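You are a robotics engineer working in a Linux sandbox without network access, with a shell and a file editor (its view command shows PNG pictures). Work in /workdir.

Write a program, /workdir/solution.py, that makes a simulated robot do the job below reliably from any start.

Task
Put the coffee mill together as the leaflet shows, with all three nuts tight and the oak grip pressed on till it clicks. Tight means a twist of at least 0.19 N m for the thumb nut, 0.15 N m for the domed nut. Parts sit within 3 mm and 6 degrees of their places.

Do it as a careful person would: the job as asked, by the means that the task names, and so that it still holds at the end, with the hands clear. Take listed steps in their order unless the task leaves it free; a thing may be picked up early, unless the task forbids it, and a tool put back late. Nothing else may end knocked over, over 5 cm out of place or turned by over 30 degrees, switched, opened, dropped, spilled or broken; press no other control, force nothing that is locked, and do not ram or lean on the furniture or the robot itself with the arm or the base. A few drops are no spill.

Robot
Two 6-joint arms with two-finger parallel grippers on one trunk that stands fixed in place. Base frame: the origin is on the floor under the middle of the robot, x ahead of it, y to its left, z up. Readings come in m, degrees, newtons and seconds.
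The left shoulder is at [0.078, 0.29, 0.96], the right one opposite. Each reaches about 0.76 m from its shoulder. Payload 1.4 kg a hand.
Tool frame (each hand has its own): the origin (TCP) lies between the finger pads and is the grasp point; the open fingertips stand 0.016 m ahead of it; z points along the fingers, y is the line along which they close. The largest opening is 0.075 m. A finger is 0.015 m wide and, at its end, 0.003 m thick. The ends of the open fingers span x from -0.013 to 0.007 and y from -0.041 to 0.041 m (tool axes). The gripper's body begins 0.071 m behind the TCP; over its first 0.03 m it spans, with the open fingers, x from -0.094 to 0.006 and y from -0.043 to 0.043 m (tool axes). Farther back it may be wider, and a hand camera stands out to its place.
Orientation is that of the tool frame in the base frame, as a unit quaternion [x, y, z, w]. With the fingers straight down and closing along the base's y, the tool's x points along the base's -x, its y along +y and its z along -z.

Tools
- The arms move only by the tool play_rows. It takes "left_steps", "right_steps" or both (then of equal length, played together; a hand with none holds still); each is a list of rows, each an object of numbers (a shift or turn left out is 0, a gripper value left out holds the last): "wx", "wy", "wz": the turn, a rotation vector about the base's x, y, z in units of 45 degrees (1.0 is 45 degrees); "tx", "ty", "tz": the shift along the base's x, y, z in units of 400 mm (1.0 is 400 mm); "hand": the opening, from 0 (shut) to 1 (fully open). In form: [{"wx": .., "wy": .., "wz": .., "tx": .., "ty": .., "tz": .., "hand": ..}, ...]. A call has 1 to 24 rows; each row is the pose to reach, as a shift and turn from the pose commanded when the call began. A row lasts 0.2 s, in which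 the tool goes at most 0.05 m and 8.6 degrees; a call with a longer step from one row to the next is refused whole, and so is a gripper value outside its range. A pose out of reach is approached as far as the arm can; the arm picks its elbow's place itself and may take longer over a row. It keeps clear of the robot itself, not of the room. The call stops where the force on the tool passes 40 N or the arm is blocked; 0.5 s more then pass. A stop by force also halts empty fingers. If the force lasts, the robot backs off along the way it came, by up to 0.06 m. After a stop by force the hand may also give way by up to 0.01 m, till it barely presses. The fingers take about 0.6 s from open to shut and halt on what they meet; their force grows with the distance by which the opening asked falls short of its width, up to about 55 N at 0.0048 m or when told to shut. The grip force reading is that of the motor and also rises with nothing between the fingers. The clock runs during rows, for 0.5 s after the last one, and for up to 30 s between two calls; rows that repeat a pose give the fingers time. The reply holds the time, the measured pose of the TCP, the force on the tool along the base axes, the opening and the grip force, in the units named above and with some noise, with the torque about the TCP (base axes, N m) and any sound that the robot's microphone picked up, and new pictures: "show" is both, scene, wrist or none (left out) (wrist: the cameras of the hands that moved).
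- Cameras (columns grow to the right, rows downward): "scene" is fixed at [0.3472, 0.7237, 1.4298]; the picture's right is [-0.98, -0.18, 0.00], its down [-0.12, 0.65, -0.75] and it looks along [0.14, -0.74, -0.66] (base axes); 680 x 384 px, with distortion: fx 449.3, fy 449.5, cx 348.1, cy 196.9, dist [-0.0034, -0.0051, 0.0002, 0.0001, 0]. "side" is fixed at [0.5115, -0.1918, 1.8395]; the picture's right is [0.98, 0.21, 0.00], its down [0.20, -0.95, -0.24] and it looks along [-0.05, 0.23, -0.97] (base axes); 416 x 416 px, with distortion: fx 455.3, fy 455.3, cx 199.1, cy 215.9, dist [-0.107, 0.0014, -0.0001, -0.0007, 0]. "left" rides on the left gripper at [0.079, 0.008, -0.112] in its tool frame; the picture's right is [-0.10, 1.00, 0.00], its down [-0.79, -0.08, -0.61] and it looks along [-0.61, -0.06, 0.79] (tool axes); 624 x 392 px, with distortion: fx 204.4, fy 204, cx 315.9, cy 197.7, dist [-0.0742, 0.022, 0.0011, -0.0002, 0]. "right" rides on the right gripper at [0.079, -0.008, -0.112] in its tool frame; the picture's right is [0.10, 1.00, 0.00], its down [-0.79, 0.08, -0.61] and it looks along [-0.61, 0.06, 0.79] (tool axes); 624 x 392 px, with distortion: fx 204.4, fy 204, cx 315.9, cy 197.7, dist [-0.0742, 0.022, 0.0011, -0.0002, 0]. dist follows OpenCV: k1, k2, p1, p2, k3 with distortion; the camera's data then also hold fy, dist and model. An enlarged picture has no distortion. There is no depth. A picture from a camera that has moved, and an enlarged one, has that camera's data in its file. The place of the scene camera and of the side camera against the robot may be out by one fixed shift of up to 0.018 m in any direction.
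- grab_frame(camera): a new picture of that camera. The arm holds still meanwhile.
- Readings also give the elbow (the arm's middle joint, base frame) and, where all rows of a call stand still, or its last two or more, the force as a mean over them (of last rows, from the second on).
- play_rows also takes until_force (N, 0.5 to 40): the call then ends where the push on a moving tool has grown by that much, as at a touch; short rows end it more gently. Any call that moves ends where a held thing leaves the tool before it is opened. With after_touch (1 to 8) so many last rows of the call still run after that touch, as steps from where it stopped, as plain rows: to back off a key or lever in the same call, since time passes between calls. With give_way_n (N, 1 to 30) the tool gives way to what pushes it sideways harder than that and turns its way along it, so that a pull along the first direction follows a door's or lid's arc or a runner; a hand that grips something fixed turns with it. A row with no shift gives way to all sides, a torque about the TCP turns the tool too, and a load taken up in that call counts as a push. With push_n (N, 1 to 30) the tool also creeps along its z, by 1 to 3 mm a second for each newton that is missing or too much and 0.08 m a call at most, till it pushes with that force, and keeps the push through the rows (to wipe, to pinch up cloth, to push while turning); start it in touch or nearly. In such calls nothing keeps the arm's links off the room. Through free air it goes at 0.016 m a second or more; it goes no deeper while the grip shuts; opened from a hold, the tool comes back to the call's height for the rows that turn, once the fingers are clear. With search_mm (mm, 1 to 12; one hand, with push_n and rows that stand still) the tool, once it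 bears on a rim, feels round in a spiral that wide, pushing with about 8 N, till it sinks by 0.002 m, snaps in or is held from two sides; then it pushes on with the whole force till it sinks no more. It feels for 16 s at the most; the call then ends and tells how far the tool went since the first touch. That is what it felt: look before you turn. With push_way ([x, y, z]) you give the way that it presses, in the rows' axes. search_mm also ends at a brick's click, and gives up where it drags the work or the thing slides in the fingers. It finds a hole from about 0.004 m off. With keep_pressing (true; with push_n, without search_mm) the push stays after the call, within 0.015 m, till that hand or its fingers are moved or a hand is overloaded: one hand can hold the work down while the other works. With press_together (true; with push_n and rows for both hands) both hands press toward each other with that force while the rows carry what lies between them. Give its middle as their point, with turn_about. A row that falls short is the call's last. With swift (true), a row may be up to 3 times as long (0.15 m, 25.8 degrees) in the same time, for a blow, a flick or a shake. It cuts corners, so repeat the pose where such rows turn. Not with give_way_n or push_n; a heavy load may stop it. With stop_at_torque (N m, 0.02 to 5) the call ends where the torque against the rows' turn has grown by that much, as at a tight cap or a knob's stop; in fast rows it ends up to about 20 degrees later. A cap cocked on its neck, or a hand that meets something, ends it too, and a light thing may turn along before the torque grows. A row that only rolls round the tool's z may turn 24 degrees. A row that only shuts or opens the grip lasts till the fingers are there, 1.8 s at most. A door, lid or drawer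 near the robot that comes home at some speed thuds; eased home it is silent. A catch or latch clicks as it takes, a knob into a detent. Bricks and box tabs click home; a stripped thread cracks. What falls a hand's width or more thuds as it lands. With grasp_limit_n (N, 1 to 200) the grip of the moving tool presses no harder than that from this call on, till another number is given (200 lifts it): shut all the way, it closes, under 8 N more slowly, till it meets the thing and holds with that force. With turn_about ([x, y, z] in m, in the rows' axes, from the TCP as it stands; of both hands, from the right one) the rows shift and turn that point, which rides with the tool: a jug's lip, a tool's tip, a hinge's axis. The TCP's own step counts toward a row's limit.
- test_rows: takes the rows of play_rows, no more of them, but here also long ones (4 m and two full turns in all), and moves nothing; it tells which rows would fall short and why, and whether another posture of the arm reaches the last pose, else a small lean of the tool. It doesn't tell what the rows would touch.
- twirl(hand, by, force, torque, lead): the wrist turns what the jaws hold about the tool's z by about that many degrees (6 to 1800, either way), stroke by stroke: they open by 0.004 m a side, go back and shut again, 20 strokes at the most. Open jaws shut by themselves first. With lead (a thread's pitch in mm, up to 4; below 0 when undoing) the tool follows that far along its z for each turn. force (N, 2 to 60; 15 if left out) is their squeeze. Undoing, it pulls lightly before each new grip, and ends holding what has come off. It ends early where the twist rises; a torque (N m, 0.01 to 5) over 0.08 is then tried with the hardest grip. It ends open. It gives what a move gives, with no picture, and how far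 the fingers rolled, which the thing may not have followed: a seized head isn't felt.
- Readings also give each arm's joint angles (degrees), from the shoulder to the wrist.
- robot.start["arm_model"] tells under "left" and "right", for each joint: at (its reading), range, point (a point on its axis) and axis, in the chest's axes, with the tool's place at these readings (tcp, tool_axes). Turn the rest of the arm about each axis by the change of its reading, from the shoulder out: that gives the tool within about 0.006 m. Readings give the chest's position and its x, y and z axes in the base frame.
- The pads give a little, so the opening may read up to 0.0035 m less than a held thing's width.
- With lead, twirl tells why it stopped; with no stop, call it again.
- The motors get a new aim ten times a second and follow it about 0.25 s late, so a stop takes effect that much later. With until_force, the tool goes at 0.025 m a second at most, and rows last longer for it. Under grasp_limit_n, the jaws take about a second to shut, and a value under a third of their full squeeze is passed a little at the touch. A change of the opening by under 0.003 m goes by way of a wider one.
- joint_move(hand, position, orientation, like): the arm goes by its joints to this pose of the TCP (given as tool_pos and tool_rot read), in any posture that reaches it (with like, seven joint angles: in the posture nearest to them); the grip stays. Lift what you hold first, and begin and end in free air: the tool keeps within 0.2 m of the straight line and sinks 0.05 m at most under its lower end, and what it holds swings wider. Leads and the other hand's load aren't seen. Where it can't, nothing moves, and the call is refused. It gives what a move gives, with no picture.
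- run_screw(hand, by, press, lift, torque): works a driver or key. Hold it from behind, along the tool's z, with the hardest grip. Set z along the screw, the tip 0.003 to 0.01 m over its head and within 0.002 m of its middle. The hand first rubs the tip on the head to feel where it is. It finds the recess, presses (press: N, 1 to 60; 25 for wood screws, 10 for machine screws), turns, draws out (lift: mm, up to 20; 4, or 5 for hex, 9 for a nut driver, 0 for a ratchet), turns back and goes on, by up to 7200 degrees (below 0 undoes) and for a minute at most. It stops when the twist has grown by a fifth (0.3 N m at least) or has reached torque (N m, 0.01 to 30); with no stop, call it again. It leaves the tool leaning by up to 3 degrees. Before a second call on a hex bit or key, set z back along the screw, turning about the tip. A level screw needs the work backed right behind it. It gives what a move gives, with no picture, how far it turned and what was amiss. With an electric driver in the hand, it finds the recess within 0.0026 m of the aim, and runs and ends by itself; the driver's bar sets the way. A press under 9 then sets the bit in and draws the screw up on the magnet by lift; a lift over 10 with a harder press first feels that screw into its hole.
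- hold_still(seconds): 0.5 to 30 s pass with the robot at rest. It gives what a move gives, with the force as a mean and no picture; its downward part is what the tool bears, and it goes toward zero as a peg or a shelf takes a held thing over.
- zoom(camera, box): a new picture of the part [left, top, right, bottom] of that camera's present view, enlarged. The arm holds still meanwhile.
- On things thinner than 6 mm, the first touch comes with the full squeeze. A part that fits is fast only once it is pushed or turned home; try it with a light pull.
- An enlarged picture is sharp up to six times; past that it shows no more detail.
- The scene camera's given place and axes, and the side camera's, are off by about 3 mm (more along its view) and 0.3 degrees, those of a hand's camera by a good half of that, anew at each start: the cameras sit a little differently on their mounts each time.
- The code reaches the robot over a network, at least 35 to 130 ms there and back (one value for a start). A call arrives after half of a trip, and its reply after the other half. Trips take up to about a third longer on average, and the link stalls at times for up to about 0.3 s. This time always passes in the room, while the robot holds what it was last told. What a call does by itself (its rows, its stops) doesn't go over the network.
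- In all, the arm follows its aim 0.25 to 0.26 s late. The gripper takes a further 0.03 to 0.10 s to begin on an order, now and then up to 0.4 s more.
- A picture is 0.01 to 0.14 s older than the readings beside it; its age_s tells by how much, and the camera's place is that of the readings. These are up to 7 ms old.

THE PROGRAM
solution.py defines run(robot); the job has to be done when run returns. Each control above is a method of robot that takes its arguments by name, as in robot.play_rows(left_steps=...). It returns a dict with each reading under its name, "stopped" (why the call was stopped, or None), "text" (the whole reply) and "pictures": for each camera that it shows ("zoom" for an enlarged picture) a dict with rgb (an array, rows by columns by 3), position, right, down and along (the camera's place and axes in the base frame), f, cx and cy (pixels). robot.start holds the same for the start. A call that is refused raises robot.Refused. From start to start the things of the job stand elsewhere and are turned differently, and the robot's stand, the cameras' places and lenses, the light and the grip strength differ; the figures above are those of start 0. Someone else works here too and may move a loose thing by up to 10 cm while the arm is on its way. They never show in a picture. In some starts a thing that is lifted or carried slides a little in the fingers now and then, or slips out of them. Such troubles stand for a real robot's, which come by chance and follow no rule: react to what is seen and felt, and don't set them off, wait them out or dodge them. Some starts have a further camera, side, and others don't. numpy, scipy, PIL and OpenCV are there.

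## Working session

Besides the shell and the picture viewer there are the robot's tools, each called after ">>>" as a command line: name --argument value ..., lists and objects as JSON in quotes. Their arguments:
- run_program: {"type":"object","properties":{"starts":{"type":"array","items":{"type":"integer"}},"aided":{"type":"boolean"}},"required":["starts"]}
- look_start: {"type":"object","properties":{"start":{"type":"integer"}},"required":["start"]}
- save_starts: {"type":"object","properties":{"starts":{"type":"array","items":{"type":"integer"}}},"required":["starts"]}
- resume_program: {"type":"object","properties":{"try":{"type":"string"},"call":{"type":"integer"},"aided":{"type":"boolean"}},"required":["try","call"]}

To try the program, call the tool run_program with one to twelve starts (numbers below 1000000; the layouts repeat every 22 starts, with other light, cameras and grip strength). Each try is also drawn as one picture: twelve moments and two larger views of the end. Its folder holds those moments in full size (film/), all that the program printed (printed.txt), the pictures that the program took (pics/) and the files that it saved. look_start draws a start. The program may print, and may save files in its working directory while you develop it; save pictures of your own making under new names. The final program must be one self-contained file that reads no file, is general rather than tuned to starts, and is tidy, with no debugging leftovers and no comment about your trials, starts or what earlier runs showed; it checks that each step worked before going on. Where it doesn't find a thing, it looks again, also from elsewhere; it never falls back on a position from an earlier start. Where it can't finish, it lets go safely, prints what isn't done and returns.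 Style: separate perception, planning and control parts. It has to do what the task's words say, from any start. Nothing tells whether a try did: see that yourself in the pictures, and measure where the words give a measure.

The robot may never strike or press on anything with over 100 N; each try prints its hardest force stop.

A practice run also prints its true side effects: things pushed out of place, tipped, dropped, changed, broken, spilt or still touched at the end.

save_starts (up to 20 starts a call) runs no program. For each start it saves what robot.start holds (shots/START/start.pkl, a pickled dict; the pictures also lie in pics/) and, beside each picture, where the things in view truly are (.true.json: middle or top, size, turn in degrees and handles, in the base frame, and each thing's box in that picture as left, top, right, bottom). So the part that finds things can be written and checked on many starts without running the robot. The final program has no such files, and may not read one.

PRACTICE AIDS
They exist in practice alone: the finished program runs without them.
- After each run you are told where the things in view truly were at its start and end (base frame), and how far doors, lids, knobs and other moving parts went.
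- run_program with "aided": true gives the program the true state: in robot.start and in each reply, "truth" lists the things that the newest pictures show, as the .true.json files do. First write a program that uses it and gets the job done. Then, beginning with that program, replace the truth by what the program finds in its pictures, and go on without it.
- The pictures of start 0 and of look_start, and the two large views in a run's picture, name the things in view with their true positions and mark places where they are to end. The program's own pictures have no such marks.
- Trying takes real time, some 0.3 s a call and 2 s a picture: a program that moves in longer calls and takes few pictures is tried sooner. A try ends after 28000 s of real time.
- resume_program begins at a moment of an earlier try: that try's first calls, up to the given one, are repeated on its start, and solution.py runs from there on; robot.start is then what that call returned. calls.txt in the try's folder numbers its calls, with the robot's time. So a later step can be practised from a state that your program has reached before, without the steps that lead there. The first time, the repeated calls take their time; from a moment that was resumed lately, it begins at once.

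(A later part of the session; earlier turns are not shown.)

```bash
cd /workdir; ls; wc -l src/*.py; ls dev | head -100; cat solution.py; ls runs | tail -15; df -h . | tail -1
```

```text
cache
dev
final.py
maps
pics
runs
shots
solution.py
src
start0
   194 src/a_base.py
   189 src/b_shapes.py
   248 src/c_parts.py
   227 src/d_vision.py
   217 src/e_calib.py
   468 src/f_detect.py
   583 src/g_plan.py
   163 src/h_arm.py
   602 src/i_skills.py
   258 src/j_job.py
  3149 total
__pycache__
abs.py
build.py
c1.py
cache.py
cal1.py
cal2.py
cal3.py
cal4.py
d0.py
dbg.py
dd.sh
dg.py
dims.py
draw.py
dry.py
e0.py
e1.py
e2.py
ed.py
ex.py
exb.py
far.py
far2.py
fing.py
fr.py
fr2.py
k0.py
k1.py
lab.py
lay.py
lay0.png
lay1.png
lay2.py
lay3.py
lay4.py
leaf.py
leaf_scene.png
leaf_side.png
lg.sh
load.py
m1.py
m10.py
m11.py
m12.py
m13.py
m14.py
m15.py
m16.py
m17.py
m18.py
m19.py
m2.py
m20.py
m21.py
m22.py
m23.py
m24.py
m25.py
m26.py
m27.py
m28.py
m29.py
m3.py
m30.py
m31.py
m32.py
m33.py
m34.py
m35.py
m36.py
m37.py
m38.py
m39.py
m4.py
m40.py
m5.py
m6.py
m7.py
m8.py
m9.py
mk.py
p1.py
p2.py
pfit.py
pl.py
plot.py
py
qs.py
r1.py
rig.py
s1.py
s2.py
s3.py
s4.py
sfm.py
sheet.py
survey.py
t1.py
t2.py
import sys; sys.path[:0]=['/workdir/dev','/workdir/src']
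from rig import *
def run(robot): go(robot,None)
036_start32
036_start33
036_start34
037_start45
037_start46
037_start47
037_start49
037_start50
037_start52
037_start56
037_start57
037_start59
037_start62
037_start64
037_start65
/dev/vda        252G   14G   68G  17% /
```

```bash
cd /workdir; cat src/a_base.py | sed -n 1,110p; cat src/c_parts.py
```

```text
from contextlib import suppress
from copy import copy
from functools import cache, cached_property, partial
from itertools import combinations, islice, product

import cv2
import numpy as np
from scipy import ndimage, sparse
from scipy.linalg import block_diag
from scipy.optimize import linear_sum_assignment
from scipy.spatial import ConvexHull, KDTree
from scipy.spatial.transform import Rotation

cv2.setNumThreads(1)

MM = 0.001
DEG = np.pi / 180
UP = np.array([0.0, 0.0, 1.0])
SIDES = ("left", "right")


class Trouble(Exception):
    """A step did not work out."""


FAULTS = (Trouble, ArithmeticError, LookupError, StopIteration, ValueError, cv2.error)


# ======================================================================================
# Geometry
# ======================================================================================

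def rot_x(a):
    c, s = np.cos(a), np.sin(a)
    return np.array([[1, 0, 0], [0, c, -s], [0, s, c]])


def rot_y(a):
    c, s = np.cos(a), np.sin(a)
    return np.array([[c, 0, s], [0, 1, 0], [-s, 0, c]])


def rot_z(a):
    c, s = np.cos(a), np.sin(a)
    return np.array([[c, -s, 0], [s, c, 0], [0, 0, 1]])


def rot_exp(w):
    return cv2.Rodrigues(np.asarray(w, float))[0]


def rot_log(R):
    return Rotation.from_matrix(R).as_rotvec()


def wrap(a, period=2 * np.pi):
    return (a + period / 2) % period - period / 2


def unit(v):
    return v / np.maximum(np.linalg.norm(v, axis=-1, keepdims=True), 1e-12)


def norm(v):
    return float(np.linalg.norm(v))


def heading(a):
    return np.array([np.cos(a), np.sin(a), 0.0])


def carry(lever):
    """How a shift and turn about one point read about another, which lies at the lever from it."""
    return np.block([[np.eye(3), np.cross(np.eye(3), lever).T], [np.zeros((3, 3)), np.eye(3)]])


class Pose:
    """A rigid placement: rotation R and position p."""

    __slots__ = ("R", "p")

    def __init__(self, p=(0, 0, 0), R=None):
        self.p = np.array(p, float)
        self.R = np.eye(3) if R is None else R

    def __matmul__(self, other):
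        return Pose(self.R @ other.p + self.p, self.R @ other.R)

    def __call__(self, points):
        return np.asarray(points, float) @ self.R.T + self.p

    def inv(self):
        return Pose(-self.R.T @ self.p, self.R.T)

    def local(self, points):
        return (np.asarray(points, float) - self.p) @ self.R

    def moved(self, shift):
        return Pose(self.p + shift, self.R)

    def nudged(self, step):
        """Shifted by step[:3] and turned about its own origin by step[3:]."""
        return Pose(self.p + step[:3], rot_exp(step[3:]) @ self.R)

    def step_to(self, other):
        return np.r_[other.p - self.p, rot_log(other.R @ self.R.T)]

    @property
    def yaw(self):
        return float(np.arctan2(self.R[1, 0] - self.R[0, 1], self.R[0, 0] + self.R[1, 1]))
from b_shapes import *


# ======================================================================================
# The parts of the mill (mm; each origin lies at the middle of the foot)
# ======================================================================================

TABLE = 0.74
LEDGE, LINTEL, POCKET, LID, STUD_TIP = 13.4, 55.3, 78.2, 87.5, 152.8
STUDS = (-54, 54)
PIN = 87.3


def box_shape():
    shape = Shape().block((-73.8, 73.8), (-77, 73.8), (0, LEDGE), 0.7, 0.5, 0.4).block((-45, 45), (55, 65), (LEDGE, LINTEL))
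    shape.frame((-65, 65), (-65, 65), LID).circle(24.35, LID).circle(4.15, POCKET + 0.7)
    shape.turned([(34.5, LID, 0), (24.35, LID, 0), (24.35, POCKET, 0), (0, POCKET, 0)])
    shape.line([(-45, -65, LEDGE), (-45, -65, LINTEL), (45, -65, LINTEL), (45, -65, LEDGE)], 0.7)
    shape.line([(x, y, LEDGE) for x, y in ((-45, -65), (-65, -65), (-65, 65), (65, 65), (65, -65), (45, -65))], 0.3)
    shape.line([(x, -65.4, z) for x, z in ((-28, 67), (28, 67), (28, 82.1), (-28, 82.1), (-28, 67))])
    for k in (-1, 1):
        shape.block((45 * k, 65 * k), (-65, 65), (LEDGE, LINTEL))
        shape.block((25.3 * k, 65 * k), (-65, 65), (LINTEL, LID)).block((-65, 65), (25.3 * k, 65 * k), (LINTEL, LID))
        for y in (-65, 65):
            shape.line([(65 * k, y, LEDGE), (65 * k, y, LID)], 0.7)
        shape.line([(x, y * k, LID) for x, y in ((-4.5, 24.3), (-4.5, 29.4), (4.5, 29.4), (4.5, 24.3))], 1, 1)
        shape.frame((-10.7, 10.7), (11.6 * k, 17.2 * k), POCKET + 0.7, 1, 2)
    for x in STUDS:
        shape.turned([(2.8, LID, 0), (2.8, 138, 1), (3, 138.1, 0), (3, 151.1, 0), (2, STUD_TIP, 1), (0, STUD_TIP, 0)], (x, 0), 1)
    return shape


def drawer_shape():
    shape = Shape().block((-50, 50), (-7.5, 0), (0, 46), 1, 0.5, 0.5).block((-37.7, 37.7), (0, 115.6), (0, 4.5))
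    shape.block((-37.7, 37.7), (0, 7.1), (0, 40.1)).block((-37.7, 37.7), (109.7, 116.1), (0, 40.1))
    shape.frame((-37.7, 37.7), (7.1, 109.7), 40.1, 0.8).frame((-37.7, 37.7), (7.1, 109.7), 4.5, 0.2)
    shape.line([(-40, 116.2, 40.1), (40, 116.2, 40.1)], 0.7).line([(-40, 117.1, 0), (40, 117.1, 0)], 0.3)
    for k in (-1, 1):
        shape.block((37.7 * k, 44.7 * k), (0, 115.6), (0, 40.1))
        shape.line([(44.7 * k, 0, 40.1), (44.7 * k, 111, 40.1)]).line([(44.7 * k, 0, 0), (44.7 * k, 111, 0)], 0.5)
    knob = Shape().turned([(0, 0, 0), (3.75, 0, 0), (3.75, 7.6, 0)], outline=1)
    knob.turned([(0, 7.6, 0), (8.5, 7.6, 1), (8.5, 18.9, 0.7), (5, 21.8, 0.5), (0, 21.8, 0)], outline=1)
    return shape.attach(knob, Pose(np.array([0, -7.5, 22]) * MM, rot_x(np.pi / 2)))


def ring_shape():
    shape = Shape().turned([(15.95, 0, 0.7), (21.1, 0, 0.2), (24.03, 1.95, 0.3), (24.03, 19.1, 1), (23, 20.1, 0.4),
                            (20.42, 20.1, 1), (15.95, 0, 0)])
    for k in (-1, 1):
        shape.block((-3.95, 3.95), (23.6 * k, 28.7 * k), (2, 8.4))
        for z, weight in ((8.4, 1), (2, 0.5)):
            shape.line([(x, y * k, z) for x, y in ((-3.95, 23.7), (-3.95, 28.7), (3.95, 28.7), (3.95, 23.7))], weight, 1)
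        for x in (-3.95, 3.95):
            shape.line([(x, 28.7 * k, 2), (x, 28.7 * k, 8.4)], 0.7, 1).line([(x, 23.7 * k, 2), (x, 23.7 * k, 8.4)], 0.5, 1)
    return shape


def tube(radius, bore, height, chamfer):
    return Shape().turned([(bore, 0, 0.3), (radius - 0.3, 0, 0.6), (radius, 0.4, 0), (radius, height - chamfer, 0.5),
                           (radius - 0.6, height, 1), (bore, height, 1), (bore, 0, 0)])


def spindle_shape():
    shape = Shape().turned([(0, 0, 0), (2.5, 0, 0), (4.05, 2, 0), (4.05, 15.8, 0), (14.35, 15.8, 0.7), (8.05, 35.6, 0.7), (0, 35.6, 0)], outline=1)
    shape.turned([(6, 35.6, 0.5), (6, 122.2, 0.5), (5.5, 122.7, 0.5), (0, 122.7, 0)], outline=1)
    return with_square(shape)


def with_square(shape):
    shape.block((-3.4, 3.4), (-3.4, 3.4), (122.7, 132.2), 1, 1, 0.5)
    return shape.turned([(2.95, 132.2, 0), (2.95, 143.8, 0), (2, 145, 0.7), (0, 145, 0)], outline=1)


class Grasp:
    """The tool's pose in a part's frame, the width between the fingers, and how little it is liked.

    A rough grasp serves to move a part about the table, but not to fit it."""

    def __init__(self, tool, width, cost=0.0, rough=False):
        self.tool, self.width, self.cost, self.rough = tool, width, cost, rough


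def pinches(tips, width, azimuths=(0,), leans=range(-30, 51, 10), slant=0, cost=0.0, rough=False):
    """Grasps whose fingertips reach down to a point (mm, degrees)."""
    grasps = []
    for azimuth in azimuths:
        R = rot_x(slant * DEG) @ tool_turn(azimuth * DEG)
        for lean in np.array(leans) * DEG:
            pad = np.array(tips) - R[:, 2] * (7 * np.cos(lean) + 6 * abs(np.sin(lean)))
            grasps.append(Grasp(Pose(pad * MM, R @ rot_y(-lean)) @ Pose([0, 0, -10 * MM]), width * MM, cost, rough))
    return grasps


class Kind:
    """A sort of part. It looks the same in so many turns about its axis, and is held with a squeeze (N).

    Its rests are the usual ways in which it lies on a level plane, the first one on its foot. Its poises are further
    ways, in which it is put down to be turned over. Round its middles (mm) it can be grasped however it lies."""

    ROUND = 24

    def __init__(self, name, shape, grasps=(), turns=ROUND, squeeze=20, count=1, reversible=False, poises=(), middles=()):
        self.name, self.shape, self.grasps = name, shape, list(grasps)
        self.turns, self.squeeze, self.count, self.middles = turns, squeeze, count, np.reshape(middles, (-1, 3)) * MM
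        self.rests, self.poises = [self.resting(np.eye(3))], [self.resting(R) for R in poises]
        self.likes = [upright((0, 0, 0), 2 * np.pi * k / turns) for k in range(turns)]
        if reversible:
            self.likes += [Pose(2 * shape.centre * UP, rot_x(np.pi)) @ like for like in self.likes]

    def alike(self, pose):
        return [pose @ like for like in self.likes]

    def resting(self, R):
        return Pose([*-(R @ self.shape.centre)[:2], -(self.shape.corners @ R[2]).min()], R)

    def may_lie(self, R, point, width, leans=range(-40, 51, 10)):
        """Add a rest, and grasps across it round a point of the part (mm)."""
        rest = self.resting(R)
        x, y, z = rest(np.array(point) * MM) / MM
        self.rests.append(rest)
        self.grasps += [Grasp(rest.inv() @ grasp.tool, grasp.width, 0.3)
                        for grasp in pinches((x, y, max(z - 8, 2.5)), width, ALONG, leans)]

    def settled(self, pose, level=TABLE):
        """The pose nearest to this one in which the part rests on a level."""
        up = max((rest.R[2] @ like.R for rest in self.rests + self.poises for like in self.likes), key=lambda up: up @ pose.R[2])
        R = pose.R @ Rotation.align_vectors([pose.R[2]], [up])[0].as_matrix()
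        return self.resting(R).moved([*pose(self.shape.centre)[:2], level])

    def unrest(self, pose):
        """The angle by which a pose differs from resting."""
        return norm(pose.step_to(self.settled(pose))[3:])

    def upset(self, pose):
        """Whether a part in this pose is off its foot."""
        return min(like.tilt for like in self.alike(pose)) > 5 * DEG


class Thing(Body):
    """A part at a pose. Its merit tells how surely it was recognised."""

    def __init__(self, kind, pose):
        super().__init__(kind.shape, pose)
        self.kind, self.merit = kind, 1.0


ALONG, ACROSS = (0, 180), (90, 270)
MILD = range(-20, 31, 10)
ON_EDGE, ON_HEAD = rot_y(90 * DEG), rot_x(np.pi)
BOX = Kind("box", box_shape(), [
    grasp for azimuth in range(0, 360, 90) for k in (-1, 1)
    for grasp in pinches(rot_z(azimuth * DEG) @ [-3, 43.5 * k, 77], 43, [azimuth], range(-10, 41, 10))], 1, 200)
DRAWER = Kind("drawer", drawer_shape(), (
    pinches((0, -0.2, 27), 14.6, ALONG, MILD) + pinches((0, 113, 22), 7, ALONG, MILD, cost=0.5)
    + pinches((41.2, 45, 22), 7, ACROSS, MILD, cost=0.2) + pinches((-41.2, 45, 22), 7, ACROSS, MILD, cost=0.2)), 1, 200)
RACK = Kind("rack", Shape().block((-74, 74), (-26.5, 26.5), (0, 22), 1, 0.5, 0.7)
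            .circle(8, 22, 0.5, (-50, 0)).circle(8, 22, 0.5).circle(8, 22, 0.5, (50, 0)), turns=2)
RACK_HOLES = [Pose(np.array([x, 0, 7]) * MM) for x in (-50, 0, 50)]
RING = Kind("ring burr", ring_shape(), [grasp for azimuth in range(0, 180, 15) for grasp in pinches(
    (0, 0, 12), 47, [azimuth], MILD, cost=0.5 * np.cos(azimuth * DEG) ** 8)]
    + pinches((0, 0, 10), 47, range(0, 180, 15), (40, 50), rough=True), 2, 35,
    poises=[ON_EDGE @ rot_z(a * DEG) for a in (-42, 0, 42)], middles=[(0, 0, 10)])
SPINDLE = Kind("spindle", spindle_shape(), pinches((0, 0, 97), 12, range(0, 90, 15), range(-30, 61, 10)), 4, 200,
               middles=[(0, 0, z) for z in (50, 70, 95)])
SPACER = Kind("spacer", tube(7.45, 3.3, 42.2, 0.5),
              pinches((0, 0, 20), 15) + pinches((0, 0, 29), 15, leans=(54, 57, 60), rough=True)
              + pinches((-2, 0, 35), 15, leans=(62, 64), cost=0.5, rough=True), count=2, reversible=True, middles=[(0, 0, 21)])
HOPPER = Kind("hopper", Shape().turned([(25.8, 0, 0.5), (28.9, 0, 0.5), (28.9, 10.7, 0.5), (43.05, 41, 1), (39.72, 41, 1),
                                        (21.4, 10.6, 0.7), (25.8, 9, 0), (25.8, 0, 0)]),
              pinches((0, 34.8, 28.6), 4.5, ALONG, range(-30, 41, 10), slant=-28)
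              + [Grasp(Pose(R=ON_HEAD) @ grasp.tool, grasp.width, rough=True) for grasp in pinches((0, 0, -9), 57.8, leans=(44, 50, 55))],
              squeeze=200, poises=[rot_y(a * DEG) for a in (71, 84)])
BRIDGE = Kind("bridge", Shape().block((-66, 66), (-12, 12), (0, 11.9), 1, 0.3, 0.7)
              .turned([(6.35, 11.9, 0), (10.55, 11.9, 0.7), (10.55, 16, 1), (6.35, 16, 1), (6.35, 11.9, 0)])
              .circle(3.6, 11.9, 1, (STUDS[0], 0)).circle(3.6, 11.9, 1, (STUDS[1], 0)),
              [grasp for x in (0, -18, 18, -40) for grasp in pinches((x, 0, 2.5), 24, cost=(x / 35) ** 2)], 2, 200,
              poises=[ON_EDGE], middles=[(x, 0, 6) for x in (-45, -22, 22, 45)])
NUT = Kind("thumb nut", tube(11.95, 3.35, 12.05, 1.15), pinches((0, 0, 3), 24.5), count=2, reversible=True, poises=[ON_EDGE], middles=[(0, 0, 6)])
SPRING = Kind("spring", Shape().turned([(7.4, 0, 0), (8.3, 0.4, 0.5), (8.68, 1.3, 0), (8.68, 14.7, 0), (8.3, 15.6, 0), (7.4, 16, 0),
                                        (6.6, 15.6, 0.3), (6.2, 14.7, 0), (6.2, 1.3, 0), (7.4, 0, 0)], outline=1),
              pinches((0, 0, 7), 18), squeeze=15, reversible=True, middles=[(0, 0, 8)])
WHEEL = Kind("grind wheel", tube(20.47, 6.46, 12.1, 0.85), pinches((0, 0, 3), 41), reversible=True, poises=[ON_EDGE], middles=[(0, 0, 6)])
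COLLAR = Kind("collar", tube(13.07, 6.47, 10.1, 0.5), pinches((0, 0, 2.5), 26), reversible=True, poises=[ON_EDGE], middles=[(0, 0, 5)])
CRANK = Kind("crank", Shape().block((-11.1, 97), (-9.5, 9.5), (0, 11.5), 1, 0.3, 0.7).frame((-4, 4), (-4, 4), 11.5, 1, 1.5)
             .turned([(4, 11.5, 0.3), (4, 33, 0), (2.65, 34.7, 1), (0, 34.7, 0)], (PIN, 0), 1),
             [grasp for x in (15, 35, 60) for grasp in pinches((x, 0, 2.5), 19, ALONG, cost=((x - 30) / 35) ** 2)], 1, 200,
             poises=[ON_EDGE, ON_EDGE.T], middles=[(x, 0, 6) for x in (10, 40, 65)])
DOME = Kind("domed nut", Shape().turned([(0, 0, 0), (12.4, 0.3, 0.5), (12.4, 13.5, 0.5), (11.1, 15, 0.7), (10.6, 17, 0), (9.2, 19.8, 0),
                                         (5.6, 22.1, 0), (3, 23, 0), (0, 23.4, 0)], outline=1), pinches((0, 0, 3), 24.8), middles=[(0, 0, 8)])
GRIP = Kind("oak grip", Shape().turned([(0, 0, 0), (10.57, 0, 0.7), (12.18, 8.3, 0), (13.5, 16.6, 0), (13.42, 24, 0.7), (13.3, 29.8, 0),
                                        (10.98, 35.15, 0.7), (0, 36.4, 0)], outline=1), pinches((0, 0, 14), 26.6), squeeze=200,
            middles=[(0, 0, 20)])
KINDS = (BOX, DRAWER, RACK, HOPPER, BRIDGE, CRANK, RING, WHEEL, SPINDLE, GRIP, NUT, COLLAR, DOME, SPRING, SPACER)
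KIT = [kind for kind in KINDS for _ in range(kind.count)]

# Colours as tints: the logarithms of red to green, of blue to green and of green.
COLOURS = {BOX: (0.30, -0.20, 4.1), DRAWER: (0.18, -0.25, 4.7), RACK: (0.2, -0.3, 4.9), HOPPER: (0.34, -0.37, 4.1),
           BRIDGE: (0.02, 0.01, 4.1), CRANK: (0, 0, 4.2), RING: (-0.04, -0.05, 4.4), WHEEL: (0.02, 0.01, 4.1),
           SPINDLE: (0.06, -0.10, 4.7), GRIP: (0.27, -0.37, 4.6), NUT: (0.19, -0.68, 4.55), COLLAR: (0.02, -0.04, 5.2),
           DOME: (-0.02, -0.03, 4.8), SPRING: (0.01, -0.02, 4.85), SPACER: (0.12, -0.6, 4.4)}

# Points on the brass plate and the brass knob, which tell the front from the back.
BRASS = (0.2, -0.6, 4.55)
FRONTS = {BOX: np.array([*product(range(-22, 23, 4), [-66], (71, 78))]) * MM,
          DRAWER: np.array([(8.8 * np.sin(a), y, 22 + 8.8 * np.cos(a)) for a in (-0.8, -0.4, 0, 0.4, 0.8) for y in (-18, -21, -24)]) * MM}

SPACER.may_lie(ON_EDGE, (0, 0, 24), 15)
SPINDLE.may_lie(rot_y(94.5 * DEG), (0, 0, 100), 12)
SPRING.may_lie(ON_EDGE, (0, 0, 10), 18)
GRIP.may_lie(ON_EDGE, (0, 0, 21), 27)
DOME.may_lie(ON_EDGE, (0, 0, 10), 24.8)

# Where a fingertip can hook over the heavy parts to draw them over the table.
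HOLDS = {BRIDGE: [(x, 0, 11.9) for x in (-42, -24, 24, 42)], CRANK: [(x, 0, 11.5) for x in (10, 35, 60)]}

SPINDLE_TOP, STUD_PAIR = with_square(Shape()), Shape()
for stud in STUDS:
    STUD_PAIR.turned([(3, LID, 0), (3, STUD_TIP, 0), (0, STUD_TIP, 0)], (stud, 0))
DRAWER_PUSHES = pinches((0, -33, 14), 0, ALONG, range(-20, 41, 10))


class Seat:
    """Where a part belongs in the box's frame (mm).

    Its foot comes down from over everything, finds an opening at each gate, and is let go at rest."""

    def __init__(self, kind, place, gates=(), over=0, rest=None, play=0.6, twist=0.0):
        self.kind, self.pose = kind, Pose(np.array(place) * MM)
        self.gates, self.over = np.array(gates) * MM, max((over, *gates)) * MM
        self.rest, self.play, self.twist = (rest or place[2]) * MM, play * MM, twist


SHOULDER, SQUARE, SPINDLE_TIP = 184.5, 194, 206.8
SEATS = (
    Seat(DRAWER, (0, -65, LEDGE)),
    Seat(RING, (0, 0, POCKET), [LID], play=0.7),
    Seat(SPINDLE, (0, 0, 61.8), [POCKET], over=98.3),
    *(Seat(SPACER, (x, 0, LID), [STUD_TIP]) for x in STUDS),
    Seat(HOPPER, (0, 0, LID), [98.3], over=SPINDLE_TIP, play=1.0),
    Seat(BRIDGE, (0, 0, 129.6), [SHOULDER, STUD_TIP], over=SPINDLE_TIP),
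    *(Seat(NUT, (x, 0, 141.5), [STUD_TIP], rest=147, twist=0.29) for x in STUDS),
    Seat(SPRING, (0, 0, 145.5), [SHOULDER], over=SPINDLE_TIP),
    Seat(WHEEL, (0, 0, 161.5), [SHOULDER], over=SPINDLE_TIP),
    Seat(COLLAR, (0, 0, 173.5), [SHOULDER], over=SPINDLE_TIP),
    Seat(CRANK, (0, 0, SHOULDER), [SPINDLE_TIP, SQUARE]),
    Seat(DOME, (0, 0, 196), [SPINDLE_TIP], rest=201, twist=0.28),
    Seat(GRIP, (PIN, 0, 196), [219], rest=203),
)
```

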